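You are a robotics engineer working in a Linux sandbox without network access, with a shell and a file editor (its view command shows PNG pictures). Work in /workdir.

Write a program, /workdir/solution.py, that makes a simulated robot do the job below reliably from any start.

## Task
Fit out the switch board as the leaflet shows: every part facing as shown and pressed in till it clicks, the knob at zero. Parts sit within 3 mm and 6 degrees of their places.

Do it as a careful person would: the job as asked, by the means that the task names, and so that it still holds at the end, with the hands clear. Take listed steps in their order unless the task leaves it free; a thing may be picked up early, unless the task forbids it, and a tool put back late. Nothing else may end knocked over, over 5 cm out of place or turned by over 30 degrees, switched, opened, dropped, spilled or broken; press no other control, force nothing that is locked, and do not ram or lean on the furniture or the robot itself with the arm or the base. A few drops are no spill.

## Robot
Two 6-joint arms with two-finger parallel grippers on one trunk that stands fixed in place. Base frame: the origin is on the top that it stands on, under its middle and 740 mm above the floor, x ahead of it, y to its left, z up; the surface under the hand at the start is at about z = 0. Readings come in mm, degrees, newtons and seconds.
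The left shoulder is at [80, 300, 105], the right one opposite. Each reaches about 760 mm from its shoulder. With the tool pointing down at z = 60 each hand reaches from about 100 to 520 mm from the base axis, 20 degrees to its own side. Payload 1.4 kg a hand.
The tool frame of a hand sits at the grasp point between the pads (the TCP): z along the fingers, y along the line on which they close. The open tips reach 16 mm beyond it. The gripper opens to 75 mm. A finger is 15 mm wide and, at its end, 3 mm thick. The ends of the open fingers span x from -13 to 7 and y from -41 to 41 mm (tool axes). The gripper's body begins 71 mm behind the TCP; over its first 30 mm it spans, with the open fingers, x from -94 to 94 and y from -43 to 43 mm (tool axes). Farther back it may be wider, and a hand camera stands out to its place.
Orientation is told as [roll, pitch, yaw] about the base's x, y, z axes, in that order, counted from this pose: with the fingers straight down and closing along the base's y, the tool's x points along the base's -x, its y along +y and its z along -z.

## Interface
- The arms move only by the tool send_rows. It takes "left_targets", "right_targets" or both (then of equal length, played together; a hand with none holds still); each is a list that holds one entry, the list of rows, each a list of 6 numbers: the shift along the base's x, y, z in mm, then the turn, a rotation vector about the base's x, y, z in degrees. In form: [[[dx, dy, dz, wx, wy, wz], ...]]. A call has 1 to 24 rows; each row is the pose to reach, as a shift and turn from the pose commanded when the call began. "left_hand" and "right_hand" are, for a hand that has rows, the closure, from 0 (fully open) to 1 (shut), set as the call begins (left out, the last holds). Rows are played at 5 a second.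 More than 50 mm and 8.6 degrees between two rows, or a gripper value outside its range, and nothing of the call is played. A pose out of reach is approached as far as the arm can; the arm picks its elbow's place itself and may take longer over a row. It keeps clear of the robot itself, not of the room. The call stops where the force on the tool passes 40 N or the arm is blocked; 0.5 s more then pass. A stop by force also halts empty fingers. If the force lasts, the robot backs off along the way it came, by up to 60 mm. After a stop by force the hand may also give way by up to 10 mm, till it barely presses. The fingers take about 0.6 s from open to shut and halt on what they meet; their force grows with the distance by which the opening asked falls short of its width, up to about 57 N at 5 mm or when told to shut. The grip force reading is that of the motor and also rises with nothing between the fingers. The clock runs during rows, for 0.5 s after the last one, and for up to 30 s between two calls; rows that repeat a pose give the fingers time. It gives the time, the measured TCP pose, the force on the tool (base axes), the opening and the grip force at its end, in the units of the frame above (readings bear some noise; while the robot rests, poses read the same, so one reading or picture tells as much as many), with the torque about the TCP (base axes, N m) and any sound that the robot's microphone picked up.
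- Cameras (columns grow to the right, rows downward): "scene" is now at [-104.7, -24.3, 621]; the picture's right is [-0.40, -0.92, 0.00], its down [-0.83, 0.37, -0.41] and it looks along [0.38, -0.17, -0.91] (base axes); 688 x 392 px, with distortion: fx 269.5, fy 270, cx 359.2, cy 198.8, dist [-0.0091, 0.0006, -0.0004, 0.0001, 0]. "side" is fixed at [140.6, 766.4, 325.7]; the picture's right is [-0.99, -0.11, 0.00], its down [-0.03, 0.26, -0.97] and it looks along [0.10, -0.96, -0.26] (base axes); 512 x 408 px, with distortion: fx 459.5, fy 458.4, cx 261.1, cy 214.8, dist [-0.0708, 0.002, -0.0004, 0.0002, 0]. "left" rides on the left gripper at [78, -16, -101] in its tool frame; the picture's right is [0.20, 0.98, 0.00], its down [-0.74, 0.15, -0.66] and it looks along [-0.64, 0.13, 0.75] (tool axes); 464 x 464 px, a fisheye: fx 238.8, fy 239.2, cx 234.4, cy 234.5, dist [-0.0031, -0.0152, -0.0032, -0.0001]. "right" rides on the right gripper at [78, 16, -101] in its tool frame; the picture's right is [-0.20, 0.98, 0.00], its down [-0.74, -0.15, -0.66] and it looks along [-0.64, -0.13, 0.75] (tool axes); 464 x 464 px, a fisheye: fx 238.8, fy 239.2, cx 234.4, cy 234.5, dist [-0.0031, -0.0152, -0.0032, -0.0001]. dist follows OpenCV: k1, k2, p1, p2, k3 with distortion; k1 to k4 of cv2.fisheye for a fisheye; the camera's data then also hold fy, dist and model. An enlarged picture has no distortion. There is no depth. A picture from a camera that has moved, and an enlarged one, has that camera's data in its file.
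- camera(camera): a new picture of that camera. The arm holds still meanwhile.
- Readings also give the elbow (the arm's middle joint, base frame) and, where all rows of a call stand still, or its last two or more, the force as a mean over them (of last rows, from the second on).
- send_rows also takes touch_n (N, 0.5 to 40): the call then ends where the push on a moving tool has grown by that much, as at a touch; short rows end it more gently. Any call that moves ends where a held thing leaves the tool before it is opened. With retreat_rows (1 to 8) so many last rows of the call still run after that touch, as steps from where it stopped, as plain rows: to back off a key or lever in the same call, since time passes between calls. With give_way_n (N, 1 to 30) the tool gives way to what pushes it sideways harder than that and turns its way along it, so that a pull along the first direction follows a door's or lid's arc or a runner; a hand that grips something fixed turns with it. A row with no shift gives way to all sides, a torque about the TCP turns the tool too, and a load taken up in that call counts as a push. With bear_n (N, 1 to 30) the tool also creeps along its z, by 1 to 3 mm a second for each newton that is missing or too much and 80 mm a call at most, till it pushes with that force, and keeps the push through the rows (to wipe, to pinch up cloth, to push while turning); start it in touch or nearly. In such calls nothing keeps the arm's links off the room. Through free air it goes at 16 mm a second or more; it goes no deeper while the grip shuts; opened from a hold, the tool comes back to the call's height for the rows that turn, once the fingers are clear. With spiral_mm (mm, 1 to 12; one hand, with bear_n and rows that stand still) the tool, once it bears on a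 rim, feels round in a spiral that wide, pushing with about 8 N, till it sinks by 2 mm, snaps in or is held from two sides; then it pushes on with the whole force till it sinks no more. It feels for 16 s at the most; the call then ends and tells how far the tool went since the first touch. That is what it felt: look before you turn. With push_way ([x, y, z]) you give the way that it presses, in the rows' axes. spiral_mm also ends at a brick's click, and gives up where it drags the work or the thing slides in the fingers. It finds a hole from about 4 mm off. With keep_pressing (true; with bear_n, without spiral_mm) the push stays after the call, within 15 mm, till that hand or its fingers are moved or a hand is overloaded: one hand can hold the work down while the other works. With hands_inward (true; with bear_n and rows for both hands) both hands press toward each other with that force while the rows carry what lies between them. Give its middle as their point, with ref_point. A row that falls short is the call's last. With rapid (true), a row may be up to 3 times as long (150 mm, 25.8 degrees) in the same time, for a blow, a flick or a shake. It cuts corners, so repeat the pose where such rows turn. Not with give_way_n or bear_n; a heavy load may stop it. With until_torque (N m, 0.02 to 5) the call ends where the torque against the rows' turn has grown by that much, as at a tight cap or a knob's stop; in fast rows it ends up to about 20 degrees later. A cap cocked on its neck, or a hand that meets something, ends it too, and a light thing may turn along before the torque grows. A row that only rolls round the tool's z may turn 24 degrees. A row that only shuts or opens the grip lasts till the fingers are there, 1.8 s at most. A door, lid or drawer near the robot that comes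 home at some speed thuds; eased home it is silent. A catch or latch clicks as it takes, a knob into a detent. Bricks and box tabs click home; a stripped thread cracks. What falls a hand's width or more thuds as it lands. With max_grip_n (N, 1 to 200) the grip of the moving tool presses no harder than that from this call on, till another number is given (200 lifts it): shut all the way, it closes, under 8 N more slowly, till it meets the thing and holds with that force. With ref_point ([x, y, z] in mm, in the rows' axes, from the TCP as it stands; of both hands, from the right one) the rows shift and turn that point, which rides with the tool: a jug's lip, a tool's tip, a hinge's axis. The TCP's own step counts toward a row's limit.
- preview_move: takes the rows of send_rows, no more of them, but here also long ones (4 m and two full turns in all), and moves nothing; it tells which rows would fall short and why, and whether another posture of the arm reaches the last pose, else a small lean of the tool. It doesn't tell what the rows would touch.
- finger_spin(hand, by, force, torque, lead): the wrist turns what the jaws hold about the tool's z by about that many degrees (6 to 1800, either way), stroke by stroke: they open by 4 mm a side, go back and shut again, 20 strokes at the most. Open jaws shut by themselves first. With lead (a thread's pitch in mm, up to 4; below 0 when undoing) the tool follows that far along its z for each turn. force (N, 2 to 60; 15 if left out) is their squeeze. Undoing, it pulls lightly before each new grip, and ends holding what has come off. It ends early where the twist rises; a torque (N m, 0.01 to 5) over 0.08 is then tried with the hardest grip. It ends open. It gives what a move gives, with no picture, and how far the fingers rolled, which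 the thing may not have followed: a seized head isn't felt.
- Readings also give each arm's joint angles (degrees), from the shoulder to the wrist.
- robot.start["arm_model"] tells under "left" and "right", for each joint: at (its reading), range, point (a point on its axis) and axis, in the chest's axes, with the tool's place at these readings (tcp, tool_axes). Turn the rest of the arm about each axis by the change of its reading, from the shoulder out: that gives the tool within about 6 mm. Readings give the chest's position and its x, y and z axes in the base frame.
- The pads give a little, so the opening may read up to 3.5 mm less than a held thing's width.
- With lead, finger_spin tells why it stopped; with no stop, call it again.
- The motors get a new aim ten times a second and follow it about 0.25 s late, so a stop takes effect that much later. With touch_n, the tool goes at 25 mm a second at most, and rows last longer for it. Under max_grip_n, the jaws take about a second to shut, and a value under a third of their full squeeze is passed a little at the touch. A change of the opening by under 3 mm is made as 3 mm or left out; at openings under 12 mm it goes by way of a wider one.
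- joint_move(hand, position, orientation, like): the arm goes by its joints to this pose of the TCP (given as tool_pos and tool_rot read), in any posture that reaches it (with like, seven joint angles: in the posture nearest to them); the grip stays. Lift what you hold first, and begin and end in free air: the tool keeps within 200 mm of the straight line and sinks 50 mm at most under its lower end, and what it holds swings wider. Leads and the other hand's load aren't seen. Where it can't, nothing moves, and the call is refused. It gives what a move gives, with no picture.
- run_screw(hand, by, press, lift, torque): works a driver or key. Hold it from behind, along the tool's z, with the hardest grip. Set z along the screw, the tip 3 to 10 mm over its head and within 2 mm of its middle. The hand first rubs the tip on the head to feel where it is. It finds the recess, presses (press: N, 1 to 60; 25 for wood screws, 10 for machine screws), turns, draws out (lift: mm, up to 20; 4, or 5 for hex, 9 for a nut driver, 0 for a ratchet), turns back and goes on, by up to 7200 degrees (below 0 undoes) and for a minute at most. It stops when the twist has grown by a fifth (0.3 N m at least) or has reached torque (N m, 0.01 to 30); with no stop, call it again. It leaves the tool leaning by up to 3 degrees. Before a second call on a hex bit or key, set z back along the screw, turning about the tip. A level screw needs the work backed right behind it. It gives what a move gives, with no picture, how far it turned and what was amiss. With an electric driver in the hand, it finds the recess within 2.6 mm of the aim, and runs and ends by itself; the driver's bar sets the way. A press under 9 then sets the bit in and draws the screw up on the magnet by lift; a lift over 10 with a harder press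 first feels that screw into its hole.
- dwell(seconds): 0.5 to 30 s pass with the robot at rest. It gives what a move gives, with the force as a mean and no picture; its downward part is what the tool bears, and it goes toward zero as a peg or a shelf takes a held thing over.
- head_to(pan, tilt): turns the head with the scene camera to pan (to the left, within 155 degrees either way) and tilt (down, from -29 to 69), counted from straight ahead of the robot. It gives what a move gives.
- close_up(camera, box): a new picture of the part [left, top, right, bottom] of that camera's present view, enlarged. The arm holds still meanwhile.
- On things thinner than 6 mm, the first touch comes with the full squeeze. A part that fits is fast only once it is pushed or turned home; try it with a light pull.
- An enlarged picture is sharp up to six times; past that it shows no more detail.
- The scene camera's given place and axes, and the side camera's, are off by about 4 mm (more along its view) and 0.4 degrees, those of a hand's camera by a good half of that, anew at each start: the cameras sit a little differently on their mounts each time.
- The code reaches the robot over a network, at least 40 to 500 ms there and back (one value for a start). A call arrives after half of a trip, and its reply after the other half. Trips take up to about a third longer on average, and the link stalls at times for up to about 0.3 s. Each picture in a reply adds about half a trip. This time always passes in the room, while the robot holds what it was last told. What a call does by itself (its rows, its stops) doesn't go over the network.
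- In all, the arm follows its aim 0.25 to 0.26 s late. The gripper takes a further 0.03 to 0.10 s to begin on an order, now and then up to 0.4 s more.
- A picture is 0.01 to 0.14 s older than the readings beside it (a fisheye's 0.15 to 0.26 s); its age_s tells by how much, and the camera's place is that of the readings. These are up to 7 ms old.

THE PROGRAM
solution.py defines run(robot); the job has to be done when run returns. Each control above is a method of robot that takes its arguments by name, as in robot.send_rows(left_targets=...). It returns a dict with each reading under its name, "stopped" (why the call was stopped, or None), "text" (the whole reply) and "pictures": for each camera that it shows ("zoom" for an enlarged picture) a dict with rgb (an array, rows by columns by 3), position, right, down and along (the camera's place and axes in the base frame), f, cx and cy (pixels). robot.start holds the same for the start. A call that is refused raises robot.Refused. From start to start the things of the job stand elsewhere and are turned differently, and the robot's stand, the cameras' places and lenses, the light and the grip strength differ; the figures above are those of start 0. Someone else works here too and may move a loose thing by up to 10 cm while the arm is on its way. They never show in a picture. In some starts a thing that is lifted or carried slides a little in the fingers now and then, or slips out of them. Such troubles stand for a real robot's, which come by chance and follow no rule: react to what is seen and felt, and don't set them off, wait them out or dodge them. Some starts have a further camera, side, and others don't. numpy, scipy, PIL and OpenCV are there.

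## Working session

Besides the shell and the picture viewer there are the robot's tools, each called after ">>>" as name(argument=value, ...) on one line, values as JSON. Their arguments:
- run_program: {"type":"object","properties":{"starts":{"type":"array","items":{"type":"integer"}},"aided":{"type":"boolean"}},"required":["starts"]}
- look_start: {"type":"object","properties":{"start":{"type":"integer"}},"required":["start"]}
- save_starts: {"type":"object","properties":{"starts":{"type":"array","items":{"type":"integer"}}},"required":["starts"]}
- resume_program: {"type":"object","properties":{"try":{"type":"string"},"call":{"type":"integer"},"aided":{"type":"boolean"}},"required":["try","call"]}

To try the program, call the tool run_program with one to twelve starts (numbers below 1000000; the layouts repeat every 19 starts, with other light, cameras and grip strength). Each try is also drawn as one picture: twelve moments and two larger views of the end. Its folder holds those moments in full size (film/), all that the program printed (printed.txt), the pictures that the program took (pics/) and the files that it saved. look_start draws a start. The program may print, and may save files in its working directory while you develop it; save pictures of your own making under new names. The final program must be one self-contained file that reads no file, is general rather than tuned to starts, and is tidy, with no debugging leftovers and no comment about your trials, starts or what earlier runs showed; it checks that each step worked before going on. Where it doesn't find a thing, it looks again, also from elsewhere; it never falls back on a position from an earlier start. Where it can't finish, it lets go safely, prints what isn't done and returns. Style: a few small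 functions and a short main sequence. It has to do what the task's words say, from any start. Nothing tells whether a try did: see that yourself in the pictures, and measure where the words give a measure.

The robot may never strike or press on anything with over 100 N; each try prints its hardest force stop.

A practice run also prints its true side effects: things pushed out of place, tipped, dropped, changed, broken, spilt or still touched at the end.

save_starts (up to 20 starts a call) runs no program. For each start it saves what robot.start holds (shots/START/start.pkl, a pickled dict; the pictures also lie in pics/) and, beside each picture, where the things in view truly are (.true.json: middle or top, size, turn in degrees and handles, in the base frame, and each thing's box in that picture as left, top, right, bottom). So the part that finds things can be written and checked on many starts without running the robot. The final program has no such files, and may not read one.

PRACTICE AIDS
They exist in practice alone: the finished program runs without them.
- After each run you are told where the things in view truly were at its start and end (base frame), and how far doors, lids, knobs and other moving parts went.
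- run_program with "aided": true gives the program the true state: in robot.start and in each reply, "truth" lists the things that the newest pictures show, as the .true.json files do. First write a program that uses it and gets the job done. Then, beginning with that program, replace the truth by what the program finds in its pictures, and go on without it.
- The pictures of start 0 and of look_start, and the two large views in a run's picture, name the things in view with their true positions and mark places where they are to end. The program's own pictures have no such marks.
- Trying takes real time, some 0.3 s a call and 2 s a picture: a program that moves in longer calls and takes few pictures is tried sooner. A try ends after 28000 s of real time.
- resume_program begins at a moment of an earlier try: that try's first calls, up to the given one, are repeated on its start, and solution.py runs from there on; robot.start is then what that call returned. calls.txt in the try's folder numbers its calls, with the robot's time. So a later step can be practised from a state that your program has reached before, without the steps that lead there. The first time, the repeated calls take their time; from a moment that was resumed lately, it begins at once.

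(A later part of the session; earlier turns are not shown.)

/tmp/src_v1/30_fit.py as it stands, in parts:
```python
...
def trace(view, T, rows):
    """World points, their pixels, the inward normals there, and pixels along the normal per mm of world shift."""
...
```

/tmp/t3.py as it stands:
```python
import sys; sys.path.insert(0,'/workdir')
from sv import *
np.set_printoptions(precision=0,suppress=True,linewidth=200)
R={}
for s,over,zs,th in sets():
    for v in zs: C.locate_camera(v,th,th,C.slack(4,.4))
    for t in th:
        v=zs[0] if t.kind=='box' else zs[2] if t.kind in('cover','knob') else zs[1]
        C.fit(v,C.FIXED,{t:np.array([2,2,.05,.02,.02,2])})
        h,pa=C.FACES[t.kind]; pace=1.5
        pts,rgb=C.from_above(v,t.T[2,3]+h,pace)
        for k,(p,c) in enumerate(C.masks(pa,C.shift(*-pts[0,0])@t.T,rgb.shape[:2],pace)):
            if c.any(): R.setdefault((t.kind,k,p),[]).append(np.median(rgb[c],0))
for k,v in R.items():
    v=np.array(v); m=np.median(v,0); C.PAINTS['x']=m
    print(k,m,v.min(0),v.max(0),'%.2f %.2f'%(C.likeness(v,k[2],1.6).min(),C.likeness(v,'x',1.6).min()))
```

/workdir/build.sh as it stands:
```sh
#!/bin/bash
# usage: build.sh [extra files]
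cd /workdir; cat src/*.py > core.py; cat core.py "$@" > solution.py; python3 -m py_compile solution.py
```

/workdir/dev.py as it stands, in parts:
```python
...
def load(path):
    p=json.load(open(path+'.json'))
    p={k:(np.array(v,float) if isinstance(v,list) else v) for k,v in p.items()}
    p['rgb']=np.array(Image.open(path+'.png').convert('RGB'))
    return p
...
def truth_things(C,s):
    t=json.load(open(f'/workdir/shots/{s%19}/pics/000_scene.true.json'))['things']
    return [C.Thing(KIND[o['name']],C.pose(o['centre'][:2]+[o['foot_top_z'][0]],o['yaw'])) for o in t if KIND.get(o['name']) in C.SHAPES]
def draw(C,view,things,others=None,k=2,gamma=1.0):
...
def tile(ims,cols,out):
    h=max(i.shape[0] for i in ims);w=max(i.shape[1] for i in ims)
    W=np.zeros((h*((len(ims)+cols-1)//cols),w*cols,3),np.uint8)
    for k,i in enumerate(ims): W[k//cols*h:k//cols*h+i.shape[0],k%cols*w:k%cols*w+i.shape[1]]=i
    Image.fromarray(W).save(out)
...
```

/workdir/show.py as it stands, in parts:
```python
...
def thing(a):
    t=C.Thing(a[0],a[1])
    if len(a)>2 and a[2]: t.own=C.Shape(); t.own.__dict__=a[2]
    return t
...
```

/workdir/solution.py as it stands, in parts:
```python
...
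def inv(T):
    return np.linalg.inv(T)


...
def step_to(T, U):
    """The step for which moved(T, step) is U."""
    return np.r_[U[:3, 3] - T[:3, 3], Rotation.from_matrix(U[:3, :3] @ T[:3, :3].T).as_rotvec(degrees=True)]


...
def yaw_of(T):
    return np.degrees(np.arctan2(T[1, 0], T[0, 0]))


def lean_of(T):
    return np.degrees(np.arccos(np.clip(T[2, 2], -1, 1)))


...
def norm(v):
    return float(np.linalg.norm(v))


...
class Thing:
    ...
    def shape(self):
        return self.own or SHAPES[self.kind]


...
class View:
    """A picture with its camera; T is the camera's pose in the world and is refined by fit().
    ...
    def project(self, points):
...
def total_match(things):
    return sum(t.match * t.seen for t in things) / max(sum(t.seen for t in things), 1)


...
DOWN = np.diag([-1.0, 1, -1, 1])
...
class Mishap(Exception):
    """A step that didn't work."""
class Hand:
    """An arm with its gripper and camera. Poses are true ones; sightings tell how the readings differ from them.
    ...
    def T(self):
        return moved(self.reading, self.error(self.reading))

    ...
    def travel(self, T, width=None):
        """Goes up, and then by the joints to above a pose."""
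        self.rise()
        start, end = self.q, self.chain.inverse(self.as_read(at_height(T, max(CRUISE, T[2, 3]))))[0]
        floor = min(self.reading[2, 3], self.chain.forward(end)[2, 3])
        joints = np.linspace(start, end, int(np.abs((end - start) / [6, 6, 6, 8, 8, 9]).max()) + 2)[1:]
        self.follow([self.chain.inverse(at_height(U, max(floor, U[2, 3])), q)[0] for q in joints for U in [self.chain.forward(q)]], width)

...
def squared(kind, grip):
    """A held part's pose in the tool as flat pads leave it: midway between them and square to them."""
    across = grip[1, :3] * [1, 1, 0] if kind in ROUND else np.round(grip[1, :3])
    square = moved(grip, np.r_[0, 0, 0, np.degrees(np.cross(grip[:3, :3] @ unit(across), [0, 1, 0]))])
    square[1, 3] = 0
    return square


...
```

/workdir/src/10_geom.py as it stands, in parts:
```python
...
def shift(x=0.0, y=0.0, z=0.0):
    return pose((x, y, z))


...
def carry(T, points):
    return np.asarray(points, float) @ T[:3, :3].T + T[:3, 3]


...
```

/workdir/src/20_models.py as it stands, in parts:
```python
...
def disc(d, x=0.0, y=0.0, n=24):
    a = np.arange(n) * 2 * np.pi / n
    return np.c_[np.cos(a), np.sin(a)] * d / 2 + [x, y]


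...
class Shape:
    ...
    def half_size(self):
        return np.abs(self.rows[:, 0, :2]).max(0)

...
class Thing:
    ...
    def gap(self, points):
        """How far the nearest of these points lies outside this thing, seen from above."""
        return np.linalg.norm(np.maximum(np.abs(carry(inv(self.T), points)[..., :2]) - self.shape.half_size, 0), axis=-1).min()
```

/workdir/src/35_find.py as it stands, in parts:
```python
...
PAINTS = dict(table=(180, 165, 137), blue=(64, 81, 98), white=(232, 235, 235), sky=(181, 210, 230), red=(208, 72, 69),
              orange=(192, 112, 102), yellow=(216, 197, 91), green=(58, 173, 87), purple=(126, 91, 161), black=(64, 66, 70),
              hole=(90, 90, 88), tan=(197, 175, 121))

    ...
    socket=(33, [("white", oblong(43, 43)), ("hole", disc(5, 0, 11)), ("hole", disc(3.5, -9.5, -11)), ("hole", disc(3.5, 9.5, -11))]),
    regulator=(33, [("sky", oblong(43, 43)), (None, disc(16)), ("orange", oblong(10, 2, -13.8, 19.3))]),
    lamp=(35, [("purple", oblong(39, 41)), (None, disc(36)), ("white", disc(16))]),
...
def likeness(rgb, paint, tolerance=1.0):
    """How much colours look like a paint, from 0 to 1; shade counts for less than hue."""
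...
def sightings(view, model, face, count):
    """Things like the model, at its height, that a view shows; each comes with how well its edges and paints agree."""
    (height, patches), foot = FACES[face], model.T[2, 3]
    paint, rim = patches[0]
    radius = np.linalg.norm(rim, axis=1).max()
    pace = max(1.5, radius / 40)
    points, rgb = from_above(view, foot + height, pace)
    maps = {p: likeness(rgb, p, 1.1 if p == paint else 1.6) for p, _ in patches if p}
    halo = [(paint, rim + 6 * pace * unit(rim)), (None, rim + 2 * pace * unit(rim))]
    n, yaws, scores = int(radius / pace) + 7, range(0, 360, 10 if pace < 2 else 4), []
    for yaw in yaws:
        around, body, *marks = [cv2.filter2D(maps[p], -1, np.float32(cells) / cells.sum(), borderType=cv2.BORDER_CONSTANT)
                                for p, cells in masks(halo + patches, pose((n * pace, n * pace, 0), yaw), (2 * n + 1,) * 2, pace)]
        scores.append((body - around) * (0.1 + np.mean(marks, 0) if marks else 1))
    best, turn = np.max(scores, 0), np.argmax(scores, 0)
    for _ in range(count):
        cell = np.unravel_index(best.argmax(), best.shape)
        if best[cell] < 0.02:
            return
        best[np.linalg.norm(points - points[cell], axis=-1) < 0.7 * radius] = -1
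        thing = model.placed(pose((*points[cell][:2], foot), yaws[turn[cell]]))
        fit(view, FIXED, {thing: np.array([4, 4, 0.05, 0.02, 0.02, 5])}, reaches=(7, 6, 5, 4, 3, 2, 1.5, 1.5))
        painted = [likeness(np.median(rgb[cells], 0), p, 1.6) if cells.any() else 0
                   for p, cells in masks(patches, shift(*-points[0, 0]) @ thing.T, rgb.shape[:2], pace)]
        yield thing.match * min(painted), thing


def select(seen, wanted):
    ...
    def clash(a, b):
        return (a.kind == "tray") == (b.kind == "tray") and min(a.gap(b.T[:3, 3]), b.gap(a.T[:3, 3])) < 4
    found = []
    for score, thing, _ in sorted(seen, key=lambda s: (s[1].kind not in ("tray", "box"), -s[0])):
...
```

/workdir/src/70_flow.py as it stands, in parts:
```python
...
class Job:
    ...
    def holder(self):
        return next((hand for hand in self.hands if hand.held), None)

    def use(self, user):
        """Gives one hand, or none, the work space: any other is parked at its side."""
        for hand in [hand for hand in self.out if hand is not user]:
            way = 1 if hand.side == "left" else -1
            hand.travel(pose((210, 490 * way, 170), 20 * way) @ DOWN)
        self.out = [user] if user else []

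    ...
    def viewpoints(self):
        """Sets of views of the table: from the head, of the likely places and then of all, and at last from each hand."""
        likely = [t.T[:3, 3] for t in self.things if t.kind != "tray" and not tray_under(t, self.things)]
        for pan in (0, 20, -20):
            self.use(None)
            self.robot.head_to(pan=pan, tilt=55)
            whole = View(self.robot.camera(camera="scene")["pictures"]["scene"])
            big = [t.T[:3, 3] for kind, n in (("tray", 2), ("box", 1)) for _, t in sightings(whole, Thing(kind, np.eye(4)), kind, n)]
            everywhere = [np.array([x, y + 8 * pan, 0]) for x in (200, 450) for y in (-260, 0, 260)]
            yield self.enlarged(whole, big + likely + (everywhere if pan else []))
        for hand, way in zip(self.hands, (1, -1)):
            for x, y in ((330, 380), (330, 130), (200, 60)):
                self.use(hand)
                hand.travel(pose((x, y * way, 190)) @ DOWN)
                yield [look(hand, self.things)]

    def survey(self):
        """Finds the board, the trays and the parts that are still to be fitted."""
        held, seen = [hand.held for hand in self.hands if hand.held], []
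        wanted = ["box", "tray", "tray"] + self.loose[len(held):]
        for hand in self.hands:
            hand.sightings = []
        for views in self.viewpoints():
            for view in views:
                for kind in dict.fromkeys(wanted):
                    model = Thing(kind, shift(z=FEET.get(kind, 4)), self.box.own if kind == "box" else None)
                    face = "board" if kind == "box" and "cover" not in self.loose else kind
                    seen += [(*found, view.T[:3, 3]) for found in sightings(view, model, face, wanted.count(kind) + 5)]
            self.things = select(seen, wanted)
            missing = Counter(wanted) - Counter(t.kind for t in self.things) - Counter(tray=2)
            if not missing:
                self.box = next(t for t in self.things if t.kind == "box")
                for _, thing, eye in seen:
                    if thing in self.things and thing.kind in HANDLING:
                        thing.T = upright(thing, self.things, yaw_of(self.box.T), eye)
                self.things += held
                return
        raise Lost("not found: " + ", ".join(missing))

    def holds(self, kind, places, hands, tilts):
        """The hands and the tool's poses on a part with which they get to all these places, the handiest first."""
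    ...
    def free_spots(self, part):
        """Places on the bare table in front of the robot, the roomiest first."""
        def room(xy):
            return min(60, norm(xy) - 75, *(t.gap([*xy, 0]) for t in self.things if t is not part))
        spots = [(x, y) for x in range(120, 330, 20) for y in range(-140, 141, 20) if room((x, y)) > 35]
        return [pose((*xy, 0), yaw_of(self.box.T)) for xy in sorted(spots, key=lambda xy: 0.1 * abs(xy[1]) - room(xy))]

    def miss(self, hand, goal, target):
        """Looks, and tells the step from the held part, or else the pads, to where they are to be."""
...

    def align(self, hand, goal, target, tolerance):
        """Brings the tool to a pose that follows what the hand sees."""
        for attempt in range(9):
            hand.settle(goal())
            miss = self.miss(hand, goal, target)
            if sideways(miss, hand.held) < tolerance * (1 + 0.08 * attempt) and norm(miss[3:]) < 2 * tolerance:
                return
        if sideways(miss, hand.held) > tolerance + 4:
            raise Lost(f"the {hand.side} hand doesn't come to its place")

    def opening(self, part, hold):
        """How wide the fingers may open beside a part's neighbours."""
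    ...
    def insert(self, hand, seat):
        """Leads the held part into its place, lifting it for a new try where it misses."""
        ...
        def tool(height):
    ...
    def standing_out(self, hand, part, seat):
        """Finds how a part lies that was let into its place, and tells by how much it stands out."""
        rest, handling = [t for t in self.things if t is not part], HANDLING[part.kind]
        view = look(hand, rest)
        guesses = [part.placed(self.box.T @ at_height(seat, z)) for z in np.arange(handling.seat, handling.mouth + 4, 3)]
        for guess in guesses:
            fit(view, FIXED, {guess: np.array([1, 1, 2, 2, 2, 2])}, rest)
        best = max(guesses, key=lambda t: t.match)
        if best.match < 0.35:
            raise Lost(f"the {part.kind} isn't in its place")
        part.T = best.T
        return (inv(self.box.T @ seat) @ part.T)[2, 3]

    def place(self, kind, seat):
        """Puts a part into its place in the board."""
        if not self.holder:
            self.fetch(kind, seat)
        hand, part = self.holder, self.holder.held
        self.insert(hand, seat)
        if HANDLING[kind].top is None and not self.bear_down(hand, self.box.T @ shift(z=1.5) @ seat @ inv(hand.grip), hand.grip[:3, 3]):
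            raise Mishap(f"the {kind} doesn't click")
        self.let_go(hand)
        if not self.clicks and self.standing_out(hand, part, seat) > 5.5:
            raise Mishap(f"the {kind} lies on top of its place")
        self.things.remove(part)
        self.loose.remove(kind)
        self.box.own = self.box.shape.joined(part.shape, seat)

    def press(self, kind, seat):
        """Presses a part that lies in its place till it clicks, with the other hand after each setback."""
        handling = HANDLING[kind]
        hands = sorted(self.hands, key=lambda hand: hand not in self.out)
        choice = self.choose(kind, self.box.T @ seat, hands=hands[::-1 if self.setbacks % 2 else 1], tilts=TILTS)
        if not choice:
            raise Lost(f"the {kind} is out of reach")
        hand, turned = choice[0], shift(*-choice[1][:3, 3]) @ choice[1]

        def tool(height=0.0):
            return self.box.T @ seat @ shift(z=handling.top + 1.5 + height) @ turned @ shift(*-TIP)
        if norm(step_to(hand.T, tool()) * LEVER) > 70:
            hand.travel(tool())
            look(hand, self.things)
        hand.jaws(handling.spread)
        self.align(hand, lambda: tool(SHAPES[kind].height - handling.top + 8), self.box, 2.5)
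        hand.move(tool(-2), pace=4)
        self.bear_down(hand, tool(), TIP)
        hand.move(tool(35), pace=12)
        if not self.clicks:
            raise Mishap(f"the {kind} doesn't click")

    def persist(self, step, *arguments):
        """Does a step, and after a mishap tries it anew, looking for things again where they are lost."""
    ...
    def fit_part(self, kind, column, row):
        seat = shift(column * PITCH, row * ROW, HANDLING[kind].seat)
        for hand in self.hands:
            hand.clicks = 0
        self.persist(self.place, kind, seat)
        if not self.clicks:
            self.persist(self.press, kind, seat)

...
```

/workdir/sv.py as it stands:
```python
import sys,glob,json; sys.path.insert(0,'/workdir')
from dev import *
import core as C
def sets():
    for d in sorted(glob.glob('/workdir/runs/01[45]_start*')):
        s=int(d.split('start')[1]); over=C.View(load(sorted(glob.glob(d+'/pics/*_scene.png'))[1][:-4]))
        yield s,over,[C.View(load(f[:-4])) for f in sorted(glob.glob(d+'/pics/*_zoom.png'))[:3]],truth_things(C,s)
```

```bash
cd /workdir && grep -h "lies" runs/015_start{1,3,4,5,6,8,9,12,13,15}/printed.txt | tr -d '[]' | awk '{print int($4)}' | sort -n | uniq -c | tr '\n' ';'; python3 - <<'E'
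p='/workdir/src/70_flow.py'; s=open(p).read()
s=s.replace('''    def align(self, hand, goal, target, tolerance):''','''    def approach(self, hand, goal, target, width=None):
        """Takes the tool to above a pose and looks."""
        self.use(hand)
        hand.travel(goal(), width)
        self.miss(hand, goal, target)

    def align(self, hand, goal, target, tolerance):''')
s=s.replace('''        self.use(hand)
        hand.travel(part.T @ hold, opening)
        look(hand, self.things)
''','''        self.approach(hand, lambda: part.T @ hold, part, opening)
''')
s=s.replace('''        self.use(hand)
        hand.travel(spot @ inv(hand.grip))
        look(hand, self.things)
''','''        self.approach(hand, lambda: spot @ inv(hand.grip), None)
''')
s=s.replace('''        self.use(hand)
        hand.travel(tool(handling.hover))
        look(hand, self.things)
''','''        self.approach(hand, lambda: tool(handling.hover), self.box)
''')
s=s.replace('''            hand.travel(tool())
            look(hand, self.things)
''','''            self.approach(hand, tool, self.box)
''')
s=s.replace('''        return (inv(self.box.T @ seat) @ part.T)[2, 3]
''','''        off = inv(self.box.T @ seat) @ part.T
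        return off[2, 3] + np.radians(lean_of(off)) * 0.6 * part.shape.radius
''')
s=s.replace('''        for hand in self.hands:
            hand.clicks = 0
        self.persist(self.place''','''        self.persist(self.place''')
s=s.replace('''        hand, part = self.holder, self.holder.held
''','''        hand, part = self.holder, self.holder.held
        for each in self.hands:
            each.clicks = 0
''')
open(p,'w').write(s)
E
cat > exp/trace.py <<'E'
import pickle
np.set_printoptions(precision=2,suppress=True,linewidth=190)
SHOTS=[]; OWN={}
def _th(things): 
    return [(t.kind,t.T,t.own and OWN.setdefault(id(t.own),(t.own,dict(rows=t.own.rows,bodies=t.own.bodies)))[1]) for t in things]
def _jpg(d):
    return dict(d,rgb=cv2.imencode('.jpg',np.asarray(d['rgb']),[cv2.IMWRITE_JPEG_QUALITY,95,cv2.IMWRITE_JPEG_SAMPLING_FACTOR,cv2.IMWRITE_JPEG_SAMPLING_FACTOR_444])[1])
_look,_examine,_select=look,examine,select
def look(hand,things,*a,**k):
    T0=hand.T; v=_look(hand,things,*a,**k); things=[t for t in things if t is not hand.held]
    print('    #%d look'%len(SHOTS),round(total_match(things),2),step_to(T0,hand.T))
    SHOTS.append(('look',_jpg(v.data),v.T,_th(things),[(t.kind,t.T) for t in v.riders],None)); return v
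def examine(hand,things,*a,**k):
    T0,g0=hand.T,hand.grip; v,p=_examine(hand,things,*a,**k); things=[t for t in things if t is not hand.held]
    print('    #%d examine'%len(SHOTS),round(p.match,2),step_to(g0,hand.grip),'cam',step_to(T0,hand.T)[:3],'sq',step_to(squared(p.kind,hand.grip),hand.grip)[[1,3,5]])
    SHOTS.append(('exam',_jpg(v.data),v.T,_th(things),[(t.kind,t.T) for t in v.riders[:3]],(p.kind,v.T@inv(hand.lens.T)@p.T))); return v,p
def select(seen,wanted):
    f=_select(seen,wanted); print('  SELECT',' '.join('%s:%.2f'%(t.kind[:3],s) for s,t,_ in seen if t in f),'| missing',list(Counter(wanted)-Counter(t.kind for t in f)),
      '| rest',sorted([(round(float(s),2),t.kind) for s,t,_ in seen if all(norm(t.T[:2,3]-o.T[:2,3])>12 for o in f)])[::-1][:3]); return f
_note=Hand.note
def note(self,r):
    _note(self,r); Hand.t=r.get('t',0)
    for l in r.get('text','').split('\n'):
        if l and not l.startswith(('left_','right_','t:','chest','head pan','left joints','right joints','stops so far')): print('   >>',r['t'],l)
Hand.note=note
def _wrap(cls,name,before=None,after=None):
    f=getattr(cls,name)
    def g(self,*a,**k):
        if before: before(self,*a,**k)
        r=f(self,*a,**k)
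        if after: after(self,r,*a,**k)
        return r
    setattr(cls,name,g)
import sys
_wrap(Job,'miss',after=lambda s,r,h,g,t: print('   %s'%sys._getframe(2).f_code.co_name,r,t and (t.kind,round(t.match,2),t.seen)))
_wrap(Job,'fit_part',lambda s,*a: print('PART',*a,'t',Hand.t))
_wrap(Job,'pick',lambda s,p,h,hold: print('  pick',h.side,round(lean_of(hold@DOWN)),round(yaw_of(hold)),p.T[:3,3],'opening',s.opening(p,hold)))
_wrap(Job,'set_down',lambda s,h,T: print('  relay',T[:2,3]))
_wrap(Job,'press',lambda s,*a: print('  press'))
_wrap(Job,'standing_out',after=lambda s,r,h,p,seat: print('   lies',round(r,1),step_to(s.box.T@seat,p.T)))
_wrap(Job,'bear_down',after=lambda s,r,h,T,p: print('   clicks',r,h.side,round(lean_of(T@DOWN)),h.force))
_wrap(Job,'survey',after=lambda s,r: print('  SURVEY',Hand.t,' '.join('%s(%.0f,%.0f,%.0f;%.0f)'%(t.kind[:3],*t.T[:3,3],yaw_of(t.T)) for t in s.things)))
_wrap(Hand,'push',after=lambda s,r,T,p,n: n and print('   push',n,r,step_to(s.T,T)[:3],s.force))
_wrap(Hand,'jaws',after=lambda s,r,w: w==0 and s.width>1 and print('   width',s.width))
_wrap(Hand,'stays_clear',after=lambda s,r,p: r or print('  NOT CLEAR',s.side))
_wrap(Hand,'relax',lambda s: print('   relax',s.force))
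_init=Mishap.__init__
def _mi(self,*a): _init(self,*a); print('MISHAP',Hand.t,*a)
Mishap.__init__=_mi
_run=run
def run(robot):
    try: _run(robot)
    finally:
        pickle.dump(SHOTS,open('shots.pkl','wb')); print('END',Hand.t); print(' '*3300+'.')
E
cat > summ.sh <<'E'
#!/bin/bash
for d in runs/$1_start*; do echo "== ${d#runs/}: $(grep -E 'MISHAP|>>|clicks 0|NOT CLEAR|Not done|All parts|END|Error|relax' $d/printed.txt | grep -v 'heard: snap' | cut -c1-${2:-110} | sed 's/^ *//' | uniq -c | sed 's/^ *//; s/^1 //' | head -${3:-12} | tr '\n' '|')"; done
E
./build.sh exp/trace.py; python3 -m pyflakes solution.py 2>/dev/null | head
cat > /tmp/fake.py <<'E'
import sys; sys.path.insert(0,'/workdir')
from dev import *
import solution as C,pickle,glob,time
class R:
    class Refused(Exception): pass
    def head_to(s,**k): pass
    def camera(s,camera): return dict(pictures=dict(scene=load(sorted(glob.glob(s.d+'/pics/*_scene.png'))[1][:-4])))
    def close_up(s,camera,box):
        w=C.View(s.camera(0)['pictures']['scene']); zs=[load(f[:-4]) for f in sorted(glob.glob(s.d+'/pics/*_zoom.png'))[:3]]
        mid=lambda z:w.project(z['position']+500*(z['along']+z['right']*(344-z['cx'])/z['f']+z['down']*(195-z['cy'])/z['f']))
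        return dict(pictures=dict(zoom=min(zs,key=lambda z:C.norm(mid(z)-np.array(box).reshape(2,2).mean(0)))))
for st in (2,10):
    r=R(); r.d=f'/workdir/runs/015_start{st}'; r.start=pickle.load(open(f'/workdir/shots/{st}/start.pkl','rb'))
    j=C.Job(r); j.out=[]; t0=time.time(); j.survey(); print(time.time()-t0)
    print(' '.join('%s(%.0f,%.0f,%.0f;%.0f)'%(t.kind[:3],*t.T[:3,3],C.yaw_of(t.T)) for t in truth_things(C,st)))
    print([s[:2,3] for s in j.free_spots(j.things[5])[:4]])
E
python3 /tmp/fake.py
```

```text
     46 0;     82 1;     85 2;     22 3;      1 4;      1 5;      1 6;      2 8;  SELECT swi:0.55 swi:0.67 swi:0.61 swi:0.60 soc:0.75 pil:0.82 fus:0.78 car:0.80 lam:0.63 kno:0.82 box:0.86 tra:0.64 tra:0.74 reg:0.65 gey:0.61 cov:0.90 | missing ['switch'] | rest [(0.4, 'switch'), (0.39, 'carrier'), (0.38, 'carrier')]
  SELECT swi:0.55 swi:0.67 swi:0.61 swi:0.60 soc:0.75 pil:0.82 fus:0.78 car:0.80 lam:0.63 kno:0.82 box:0.86 tra:0.64 tra:0.74 reg:0.65 gey:0.61 cov:0.90 | missing ['switch'] | rest [(0.4, 'switch'), (0.4, 'switch'), (0.4, 'switch')]
  SELECT swi:0.55 swi:0.67 swi:0.61 swi:0.60 soc:0.75 pil:0.82 fus:0.78 car:0.80 lam:0.63 kno:0.82 box:0.86 tra:0.64 tra:0.74 reg:0.65 gey:0.61 cov:0.90 | missing ['switch'] | rest [(0.4, 'switch'), (0.4, 'switch'), (0.4, 'switch')]Traceback (most recent call last):
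  File "/tmp/fake.py", line 14, in <module>
    j=C.Job(r); j.out=[]; t0=time.time(); j.survey(); print(time.time()-t0)
                                          ~~~~~~~~^^
  File "/workdir/solution.py", line 1188, in g
    r=f(self,*a,**k)
  File "/workdir/solution.py", line 902, in survey
    for views in self.viewpoints():
                 ~~~~~~~~~~~~~~~^^
  File "/workdir/solution.py", line 893, in viewpoints
    hand.travel(pose((x, y * way, 190)) @ DOWN)
    ~~~~~~~~~~~^^^^^^^^^^^^^^^^^^^^^^^^^^^^^^^^
  File "/workdir/solution.py", line 719, in travel
    self.follow([self.chain.inverse(at_height(U, max(floor, U[2, 3])), q)[0] for q in joints for U in [self.chain.forward(q)]], width)
    ~~~~~~~~~~~^^^^^^^^^^^^^^^^^^^^^^^^^^^^^^^^^^^^^^^^^^^^^^^^^^^^^^^^^^^^^^^^^^^^^^^^^^^^^^^^^^^^^^^^^^^^^^^^^^^^^^^^^^^^^^^^^^^^^^^
  File "/workdir/solution.py", line 695, in follow
    if not self.send([*aims, aims[-1]], width):
           ~~~~~~~~~^^^^^^^^^^^^^^^^^^^^^^^^^^
  File "/workdir/solution.py", line 669, in send
    reply = self.robot.send_rows(**options)
            ^^^^^^^^^^^^^^^^^^^^
AttributeError: 'R' object has no attribute 'send_rows'
```

```bash
cd /workdir && sed -i "s/    print(k,m,v.min(0),v.max(0),/    print(k,m,v[C.likeness(v,k[2],1.6).argmin()],/" /tmp/t3.py && python3 /tmp/t3.py
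```

```text
('box', 0, 'black') [68. 70. 73.] [72. 73. 73.] 0.94 0.96
('box', 1, 'yellow') [217. 200. 101.] [200. 193. 101.] 0.93 0.97
('switch', 0, 'white') [237. 242. 250.] [227. 244. 258.] 0.83 0.81
('switch', 1, 'orange') [192. 106.  87.] [190.  85.  62.] 0.49 0.75
('regulator', 0, 'sky') [182. 210. 230.] [162. 199. 230.] 0.92 0.91
('regulator', 1, 'orange') [187. 120. 116.] [202. 150. 157.] 0.61 0.73
('socket', 0, 'white') [234. 239. 239.] [227. 244. 254.] 0.88 0.89
('socket', 1, 'hole') [84. 84. 84.] [70. 68. 63.] 0.85 0.82
('socket', 2, 'hole') [92. 94. 92.] [133. 134. 132.] 0.85 0.79
('socket', 3, 'hole') [94. 94. 89.] [107. 112. 117.] 0.82 0.76
('fuse', 0, 'yellow') [216. 195.  82.] [202. 174.  63.] 0.81 0.85
('pilot', 0, 'white') [204. 212. 209.] [171. 176. 167.] 0.87 0.90
('pilot', 1, 'green') [ 58. 173.  87.] [ 73. 208. 115.] 0.94 0.94
('geyser', 0, 'red') [208.  74.  71.] [185.  53.  51.] 0.91 0.88
('geyser', 1, 'white') [251. 237. 241.] [255. 240. 226.] 0.79 0.77
('cover', 0, 'tan') [198. 176. 122.] [210. 192. 139.] 0.97 0.97
('cover', 1, 'blue') [58. 72. 75.] [67. 70. 70.] 0.52 0.55
('cover', 2, 'blue') [56. 71. 78.] [47. 54. 53.] 0.53 0.62
('knob', 0, 'black') [65. 67. 71.] [55. 60. 66.] 0.90 0.89
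('knob', 1, 'white') [218. 221. 224.] [190. 199. 218.] 0.78 0.85
('carrier', 0, 'black') [61. 63. 68.] [38. 39. 41.] 0.78 0.81
('lamp', 0, 'purple') [126.  91. 161.] [109.  68. 146.] 0.86 0.86
('lamp', 1, 'white') [247. 250. 252.] [254. 249. 229.] 0.83 0.81
```

```bash
cd /workdir && python3 - <<'E'
p='/workdir/src/35_find.py'; s=open(p).read()
s=s.replace("orange=(192, 112, 102),","orange=(190, 98, 80), pink=(190, 122, 118),").replace('(None, disc(16)), ("orange"','(None, disc(16)), ("pink"')
s=s.replace("green=(58, 173, 87), purple=(126, 91, 161), black=(64, 66, 70),\n              hole","green=(58, 173, 87), purple=(126, 91, 161),\n              black=(64, 66, 70), hole")
open(p,'w').write(s)
E
./build.sh exp/trace.py; python3 /tmp/fake.py
```

```text
  SELECT swi:0.68 swi:0.62 swi:0.73 swi:0.73 swi:0.68 soc:0.75 pil:0.82 fus:0.78 car:0.80 lam:0.63 kno:0.82 box:0.86 tra:0.64 tra:0.74 reg:0.61 gey:0.61 cov:0.90 | missing [] | rest [(0.39, 'carrier'), (0.38, 'carrier'), (0.37, 'tray')]
  SURVEY 0.0 box(386,-74,0;-49) tra(187,110,0;135) tra(569,-278,0;140) cov(568,-303,24;-39) pil(66,119,4;-45) kno(643,-211,4;-45) car(131,55,6;-45) fus(98,87,4;-45) soc(130,169,4;-45) swi(306,106,4;-45) swi(213,200,4;-45) swi(181,231,4;-45) swi(244,169,4;-45) lam(180,5,6;-45) swi(275,137,4;-45) reg(218,81,4;-45) gey(175,124,4;-43)
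30.44010090827942
box(385,-76,0;-49) swi(182,228,4;-45) swi(213,197,4;-45) swi(244,166,4;-45) swi(275,135,4;-45) swi(306,104,4;-45) reg(218,78,4;-45) soc(131,166,4;-45) fus(98,86,4;-45) pil(67,117,4;-45) gey(175,122,4;-45) cov(568,-304,24;-39) kno(643,-213,4;-39) car(131,53,6;-45) lam(180,4,6;-45)
[array([ 120., -100.]), array([ 120., -120.]), array([ 140., -120.]), array([ 220., -120.])]
  SELECT box:0.90 tra:0.87 tra:0.48 swi:0.76 swi:0.81 swi:0.72 swi:0.79 soc:0.69 reg:0.79 gey:0.68 pil:0.78 fus:0.67 car:0.85 cov:0.52 swi:0.71 kno:0.82 lam:0.82 | missing [] | rest [(0.48, 'carrier'), (0.45, 'tray'), (0.45, 'carrier')]
  SURVEY 0.0 box(315,-187,-0;-92) tra(305,96,-0;90) tra(153,95,-0;90) car(225,96,6;-90) kno(408,-470,0;-83) lam(226,27,6;-89) swi(384,54,4;-90) swi(383,184,4;-89) reg(305,53,4;-89) pil(224,185,4;-89) swi(384,10,4;-90) swi(383,141,4;-89) swi(384,97,4;-89) soc(304,176,4;-89) gey(304,115,4;-88) fus(225,142,4;-89) cov(303,-500,0;-83)
22.51108717918396
box(319,-191,0;-92) swi(390,183,4;-90) swi(390,139,4;-90) swi(390,95,4;-90) swi(390,51,4;-90) swi(390,7,4;-90) reg(310,51,4;-90) soc(310,175,4;-90) fus(230,141,4;-90) pil(230,185,4;-90) gey(310,113,4;-90) cov(288,-486,24;-84) kno(406,-472,4;-84) car(230,95,6;-90) lam(230,25,6;-90)
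[array([ 120., -100.]), array([ 140., -100.]), array([ 160., -100.]), array([ 180., -100.])]
```

```bash
cd /workdir && python3 - <<'E'
p='/workdir/src/35_find.py'; s=open(p).read()
s=s.replace('''        return (a.kind == "tray") == (b.kind == "tray") and min(a.gap(b.T[:3, 3]), b.gap(a.T[:3, 3])) < 4
''','''        return (a.kind == "tray") == (b.kind == "tray") and any(p.gap(q.T[:3, 3]) < 0.8 * q.shape.half_size.min() for p, q in ((a, b), (b, a)))
''')
open(p,'w').write(s)
p='/workdir/src/70_flow.py'; s=open(p).read()
s=s.replace(" - Counter(tray=2)","")
open(p,'w').write(s)
E
./build.sh exp/trace.py; python3 /tmp/fake.py | cut -c1-330
```

```text
  SELECT swi:0.68 swi:0.62 swi:0.73 swi:0.73 swi:0.68 soc:0.75 pil:0.82 fus:0.78 car:0.80 lam:0.63 kno:0.82 box:0.86 tra:0.64 tra:0.74 reg:0.61 gey:0.61 cov:0.90 | missing [] | rest [(0.39, 'carrier'), (0.38, 'carrier'), (0.37, 'tray')]
  SURVEY 0.0 box(386,-74,0;-49) tra(187,110,0;135) tra(569,-278,0;140) cov(568,-303,24;-39) pil(66,119,4;-45) kno(643,-211,4;-45) car(131,55,6;-45) fus(98,87,4;-45) soc(130,169,4;-45) swi(306,106,4;-45) swi(213,200,4;-45) swi(181,231,4;-45) swi(244,169,4;-45) lam(180,5,6;-45) swi(275,137,4;-45) reg(218,81,4;-45) gey(175,124,4;-4
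25.286441564559937
box(385,-76,0;-49) swi(182,228,4;-45) swi(213,197,4;-45) swi(244,166,4;-45) swi(275,135,4;-45) swi(306,104,4;-45) reg(218,78,4;-45) soc(131,166,4;-45) fus(98,86,4;-45) pil(67,117,4;-45) gey(175,122,4;-45) cov(568,-304,24;-39) kno(643,-213,4;-39) car(131,53,6;-45) lam(180,4,6;-45)
[array([ 120., -100.]), array([ 120., -120.]), array([ 140., -120.]), array([ 220., -120.])]
  SELECT box:0.90 tra:0.87 swi:0.76 swi:0.81 swi:0.72 swi:0.79 soc:0.69 reg:0.79 gey:0.68 pil:0.78 fus:0.67 car:0.85 tra:0.45 cov:0.52 swi:0.71 kno:0.82 lam:0.82 | missing [] | rest [(0.48, 'tray'), (0.48, 'carrier'), (0.45, 'carrier')]
  SURVEY 0.0 box(315,-187,-0;-92) tra(305,96,-0;90) tra(508,-444,-0;97) car(225,96,6;-90) kno(405,-467,4;-83) lam(226,27,6;-89) swi(384,54,4;-90) swi(383,184,4;-89) reg(305,53,4;-89) pil(224,185,4;-89) swi(384,10,4;-90) swi(383,141,4;-89) swi(384,97,4;-89) soc(304,176,4;-89) gey(304,115,4;-88) fus(225,142,4;-89) cov(303,-500,0;-
22.921337366104126
box(319,-191,0;-92) swi(390,183,4;-90) swi(390,139,4;-90) swi(390,95,4;-90) swi(390,51,4;-90) swi(390,7,4;-90) reg(310,51,4;-90) soc(310,175,4;-90) fus(230,141,4;-90) pil(230,185,4;-90) gey(310,113,4;-90) cov(288,-486,24;-84) kno(406,-472,4;-84) car(230,95,6;-90) lam(230,25,6;-90)
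[array([120., -60.]), array([120., -80.]), array([140., -80.]), array([120.,  60.])]
```

```bash
cd /workdir && python3 - <<'E'
p='/workdir/src/35_find.py'; s=open(p).read()
s=s.replace("painted = [likeness(np.median(rgb[cells], 0), p, 1.6) if cells.any() else 0","painted = [np.percentile(likeness(rgb[cells], p, 1.6), 65) if cells.any() else 0")
s=s.replace("        yield thing.match * min(painted), thing","        shown = view.holds(view.project(carry(thing.T, thing.shape.rows[:, 0]))).mean()\n        yield thing.match * min(painted) * shown ** 2, thing")
open(p,'w').write(s)
E
./build.sh exp/trace.py; sed -i 's/for st in (2,10):/for st in eval(sys.argv[1]):/; s/^    print(.*//' /tmp/fake.py; cat >> /tmp/fake.py <<'E'
    th=truth_things(C,st); E=np.array([C.step_to(o.T,t.T) for t in j.things if t.kind!='tray' for o in [min([o for o in th if o.kind==t.kind],key=lambda o:C.norm(o.T[:3,3]-t.T[:3,3]))]]); print('  err',st,np.abs(E).max(0),[t.T[:2,3].round() for t in j.things if t.kind=='tray'])
E
python3 /tmp/fake.py "(1,2,3,4,5,6,8,9,10,12,13,15)" | grep -v SURVEY | sed 's/:0\././g' | cut -c1-260
```

```text
  SELECT tra.48 cov.85 kno.74 tra.42 swi.77 swi.83 swi.86 swi.82 soc.76 gey.66 pil.77 fus.87 box.82 swi.79 reg.71 car.69 lam.63 | missing [] | rest [(0.47, 'carrier'), (0.45, 'carrier'), (0.44, 'carrier')]
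30.28327465057373
  err 1 [3.45 3.78 0.03 0.   0.01 4.29] [array([ 383., -265.]), array([357., 247.])]
  SELECT tra.49 swi.68 swi.62 swi.73 swi.73 swi.69 soc.75 gey.59 pil.82 fus.78 car.81 lam.63 tra.46 cov.76 kno.84 box.85 reg.60 | missing [] | rest [(0.4, 'carrier'), (0.39, 'carrier'), (0.38, 'fuse')]
24.777763605117798
  err 2 [0.84 3.39 0.02 0.01 0.01 6.33] [array([185., 112.]), array([ 569., -278.])]
  SELECT tra.41 cov.51 kno.71 tra.42 swi.80 swi.80 swi.80 swi.82 soc.63 gey.78 pil.79 fus.72 car.58 box.50 swi.83 reg.72 lam.60 | missing [] | rest [(0.46, 'carrier'), (0.45, 'carrier'), (0.43, 'carrier')]
28.24927830696106
  err 3 [14.61 11.26  0.02  0.    0.    3.18] [array([365., 290.]), array([ 367., -275.])]
  SELECT tra.54 swi.83 swi.83 swi.82 soc.85 reg.78 pil.83 fus.79 tra.43 cov.88 box.82 swi.86 swi.82 gey.74 car.57 kno.77 lam.57 | missing [] | rest [(0.47, 'carrier'), (0.45, 'carrier'), (0.41, 'carrier')]
27.238404512405396
  err 4 [4.03 7.05 0.02 0.01 0.01 3.42] [array([308., 289.]), array([ 310., -250.])]
  SELECT tra.78 swi.75 swi.81 swi.80 soc.79 gey.71 pil.82 fus.86 car.80 lam.77 cov.49 kno.78 box.82 swi.82 swi.76 reg.70 | missing ['tray'] | rest [(0.41, 'carrier'), (0.4, 'carrier'), (0.4, 'carrier')]
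  SELECT tra.78 swi.75 swi.81 swi.80 soc.79 gey.71 pil.82 fus.86 car.80 lam.77 cov.49 kno.78 box.82 swi.82 swi.76 reg.70 | missing ['tray'] | rest [(0.41, 'carrier'), (0.41, 'carrier'), (0.41, 'carrier')]
  SELECT tra.78 swi.75 swi.81 swi.80 soc.79 gey.71 pil.82 fus.86 car.80 lam.77 cov.49 kno.78 box.82 swi.82 swi.76 reg.70 | missing ['tray'] | rest [(0.41, 'carrier'), (0.41, 'carrier'), (0.41, 'carrier')]Traceback (most recent call last):
  File "/tmp/fake.py", line 14, in <module>
    j=C.Job(r); j.out=[]; t0=time.time(); j.survey(); print(time.time()-t0)
                                          ~~~~~~~~^^
  File "/workdir/solution.py", line 1189, in g
    r=f(self,*a,**k)
  File "/workdir/solution.py", line 903, in survey
    for views in self.viewpoints():
                 ~~~~~~~~~~~~~~~^^
  File "/workdir/solution.py", line 894, in viewpoints
    hand.travel(pose((x, y * way, 190)) @ DOWN)
    ~~~~~~~~~~~^^^^^^^^^^^^^^^^^^^^^^^^^^^^^^^^
  File "/workdir/solution.py", line 720, in travel
    self.follow([self.chain.inverse(at_height(U, max(floor, U[2, 3])), q)[0] for q in joints for U in [self.chain.forward(q)]], width)
    ~~~~~~~~~~~^^^^^^^^^^^^^^^^^^^^^^^^^^^^^^^^^^^^^^^^^^^^^^^^^^^^^^^^^^^^^^^^^^^^^^^^^^^^^^^^^^^^^^^^^^^^^^^^^^^^^^^^^^^^^^^^^^^^^^^
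  File "/workdir/solution.py", line 696, in follow
    if not self.send([*aims, aims[-1]], width):
           ~~~~~~~~~^^^^^^^^^^^^^^^^^^^^^^^^^^
  File "/workdir/solution.py", line 670, in send
    reply = self.robot.send_rows(**options)
            ^^^^^^^^^^^^^^^^^^^^
AttributeError: 'R' object has no attribute 'send_rows'
```

```bash
cd /workdir && cat > /tmp/t4.py <<'E'
import sys; sys.path.insert(0,'/workdir')
from sv import *
np.set_printoptions(precision=2,suppress=True,linewidth=200)
ims=[]
for s,over,zs,th in sets():
    if s not in(3,5,10): continue
    for v in (over,zs[0],zs[2]):
        ts=[]
        for kind,z in(('tray',0),('box',0),('cover',24)):
            r=list(C.sightings(v,C.Thing(kind,C.shift(z=z)),kind,4)); print(s,kind,[(round(float(a),2),round(t.match,2),*t.T[:2,3].round().astype(int).tolist()) for a,t in r])
            ts+=[t for a,t in sorted(r,key=lambda x:-x[0])[:1+(kind=='tray')]]
        ims.append(draw(C,v,ts,[],k=1)[:,40:660])
tile(ims,3,'pics/m1.png')
E
python3 /tmp/t4.py
```

```text
10 tray [(0.63, 0.73, 307, 98), (0.35, 0.51, 307, -467), (0.16, 0.21, 160, 92), (0.22, 0.28, 301, -22)]
10 box [(0.74, 0.8, 316, -186), (0.07, 0.17, 94, -297), (0.08, 0.19, 94, 290), (0.14, 0.22, 300, -612)]
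10 cover [(0.4, 0.67, 289, -483), (0.18, 0.36, 358, -404), (0.02, 0.35, 370, -143), (0.02, 0.34, 435, -498)]
10 tray [(0.21, 0.88, 305, 97), (0.08, 0.12, 310, -23), (0.1, 0.49, 301, -475), (0.17, 0.27, 373, -228)]
10 box [(0.86, 0.89, 315, -187), (0.07, 0.16, 407, -173), (0.01, 0.09, 333, -333), (0.08, 0.19, 326, -40)]
10 cover [(0.01, 0.3, 426, -445), (0.1, 0.21, 223, 31), (0.14, 0.28, 360, 27), (0.13, 0.18, 351, -379)]
10 tray [(0.29, 0.44, 306, -468), (0.1, 0.47, 508, -444), (0.05, 0.09, 288, -337), (0.04, 0.08, 323, -618)]
10 box [(0.06, 0.09, 309, -616), (0.09, 0.14, 417, -563), (0.01, 0.11, 335, -333), (0.0, 0.9, 316, -187)]
10 cover [(0.47, 0.72, 288, -481), (0.08, 0.14, 385, -446), (0.01, 0.12, 428, -535), (0.12, 0.19, 348, -314)]
3 tray [(0.43, 0.47, 360, -270), (0.24, 0.3, 362, 296), (0.05, 0.32, 577, -283), (0.07, 0.27, 143, -275)]
3 box [(0.64, 0.73, 368, 2), (0.14, 0.31, 448, -25), (0.07, 0.23, 445, 61), (0.15, 0.25, 400, -151)]
3 cover [(0.62, 0.69, 354, -277), (0.21, 0.42, 431, -212), (0.26, 0.4, 280, -210), (0.02, 0.29, 418, 147)]
3 tray [(0.22, 0.61, 367, -275), (0.12, 0.39, 367, 292), (0.1, 0.15, 369, -149), (0.03, 0.38, 496, -284)]
3 box [(0.5, 0.52, 368, 1), (0.08, 0.17, 446, 44), (0.05, 0.17, 447, -53), (0.1, 0.16, 363, -167)]
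3 cover [(0.31, 0.65, 353, -278), (0.15, 0.32, 429, -216), (0.22, 0.37, 279, -212), (0.01, 0.08, 502, -276)]
3 tray [(0.41, 0.45, 367, -275), (0.11, 0.5, 576, -284), (0.1, 0.16, 368, -150), (0.04, 0.1, 365, -416)]
3 box [(0.43, 0.61, 367, 1), (0.09, 0.21, 448, -30), (0.1, 0.16, 363, -166), (0.07, 0.19, 277, -11)]
3 cover [(0.51, 0.55, 353, -278), (0.05, 0.22, 253, -251), (0.17, 0.34, 427, -215), (0.01, 0.14, 510, -264)]
5 tray [(0.68, 0.77, 308, 142), (0.42, 0.59, 295, -403), (0.15, 0.24, 156, 139), (0.22, 0.28, 307, 15)]
5 box [(0.74, 0.77, 308, -137), (0.05, 0.13, 293, -607), (0.06, 0.14, 125, 263), (0.11, 0.19, 335, -286)]
5 cover [(0.33, 0.67, 275, -402), (0.2, 0.35, 358, -353), (0.29, 0.38, 356, 52), (0.02, 0.29, 336, -473)]
5 tray [(0.2, 0.9, 306, 139), (0.16, 0.29, 306, 11), (0.06, 0.33, 289, -399), (0.06, 0.12, 321, -280)]
5 box [(0.82, 0.85, 307, -138), (0.08, 0.19, 389, -165), (0.05, 0.11, 332, -289), (0.03, 0.13, 391, -77)]
5 cover [(0.08, 0.17, 387, -339), (0.01, 0.92, 274, -400), (0.17, 0.26, 350, 52), (0.08, 0.26, 223, 76)]
5 tray [(0.28, 0.35, 287, -401), (0.05, 0.21, 432, -427), (0.1, 0.24, 318, -267), (0.02, 0.08, 266, -527)]
5 box [(0.17, 0.83, 307, -138), (0.02, 0.06, 312, -553), (0.05, 0.11, 332, -290), (0.03, 0.14, 269, -222)]
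5 cover [(0.49, 0.84, 274, -400), (0.15, 0.2, 355, -329), (0.02, 0.1, 350, -474), (0.01, 0.14, 211, -228)]
```

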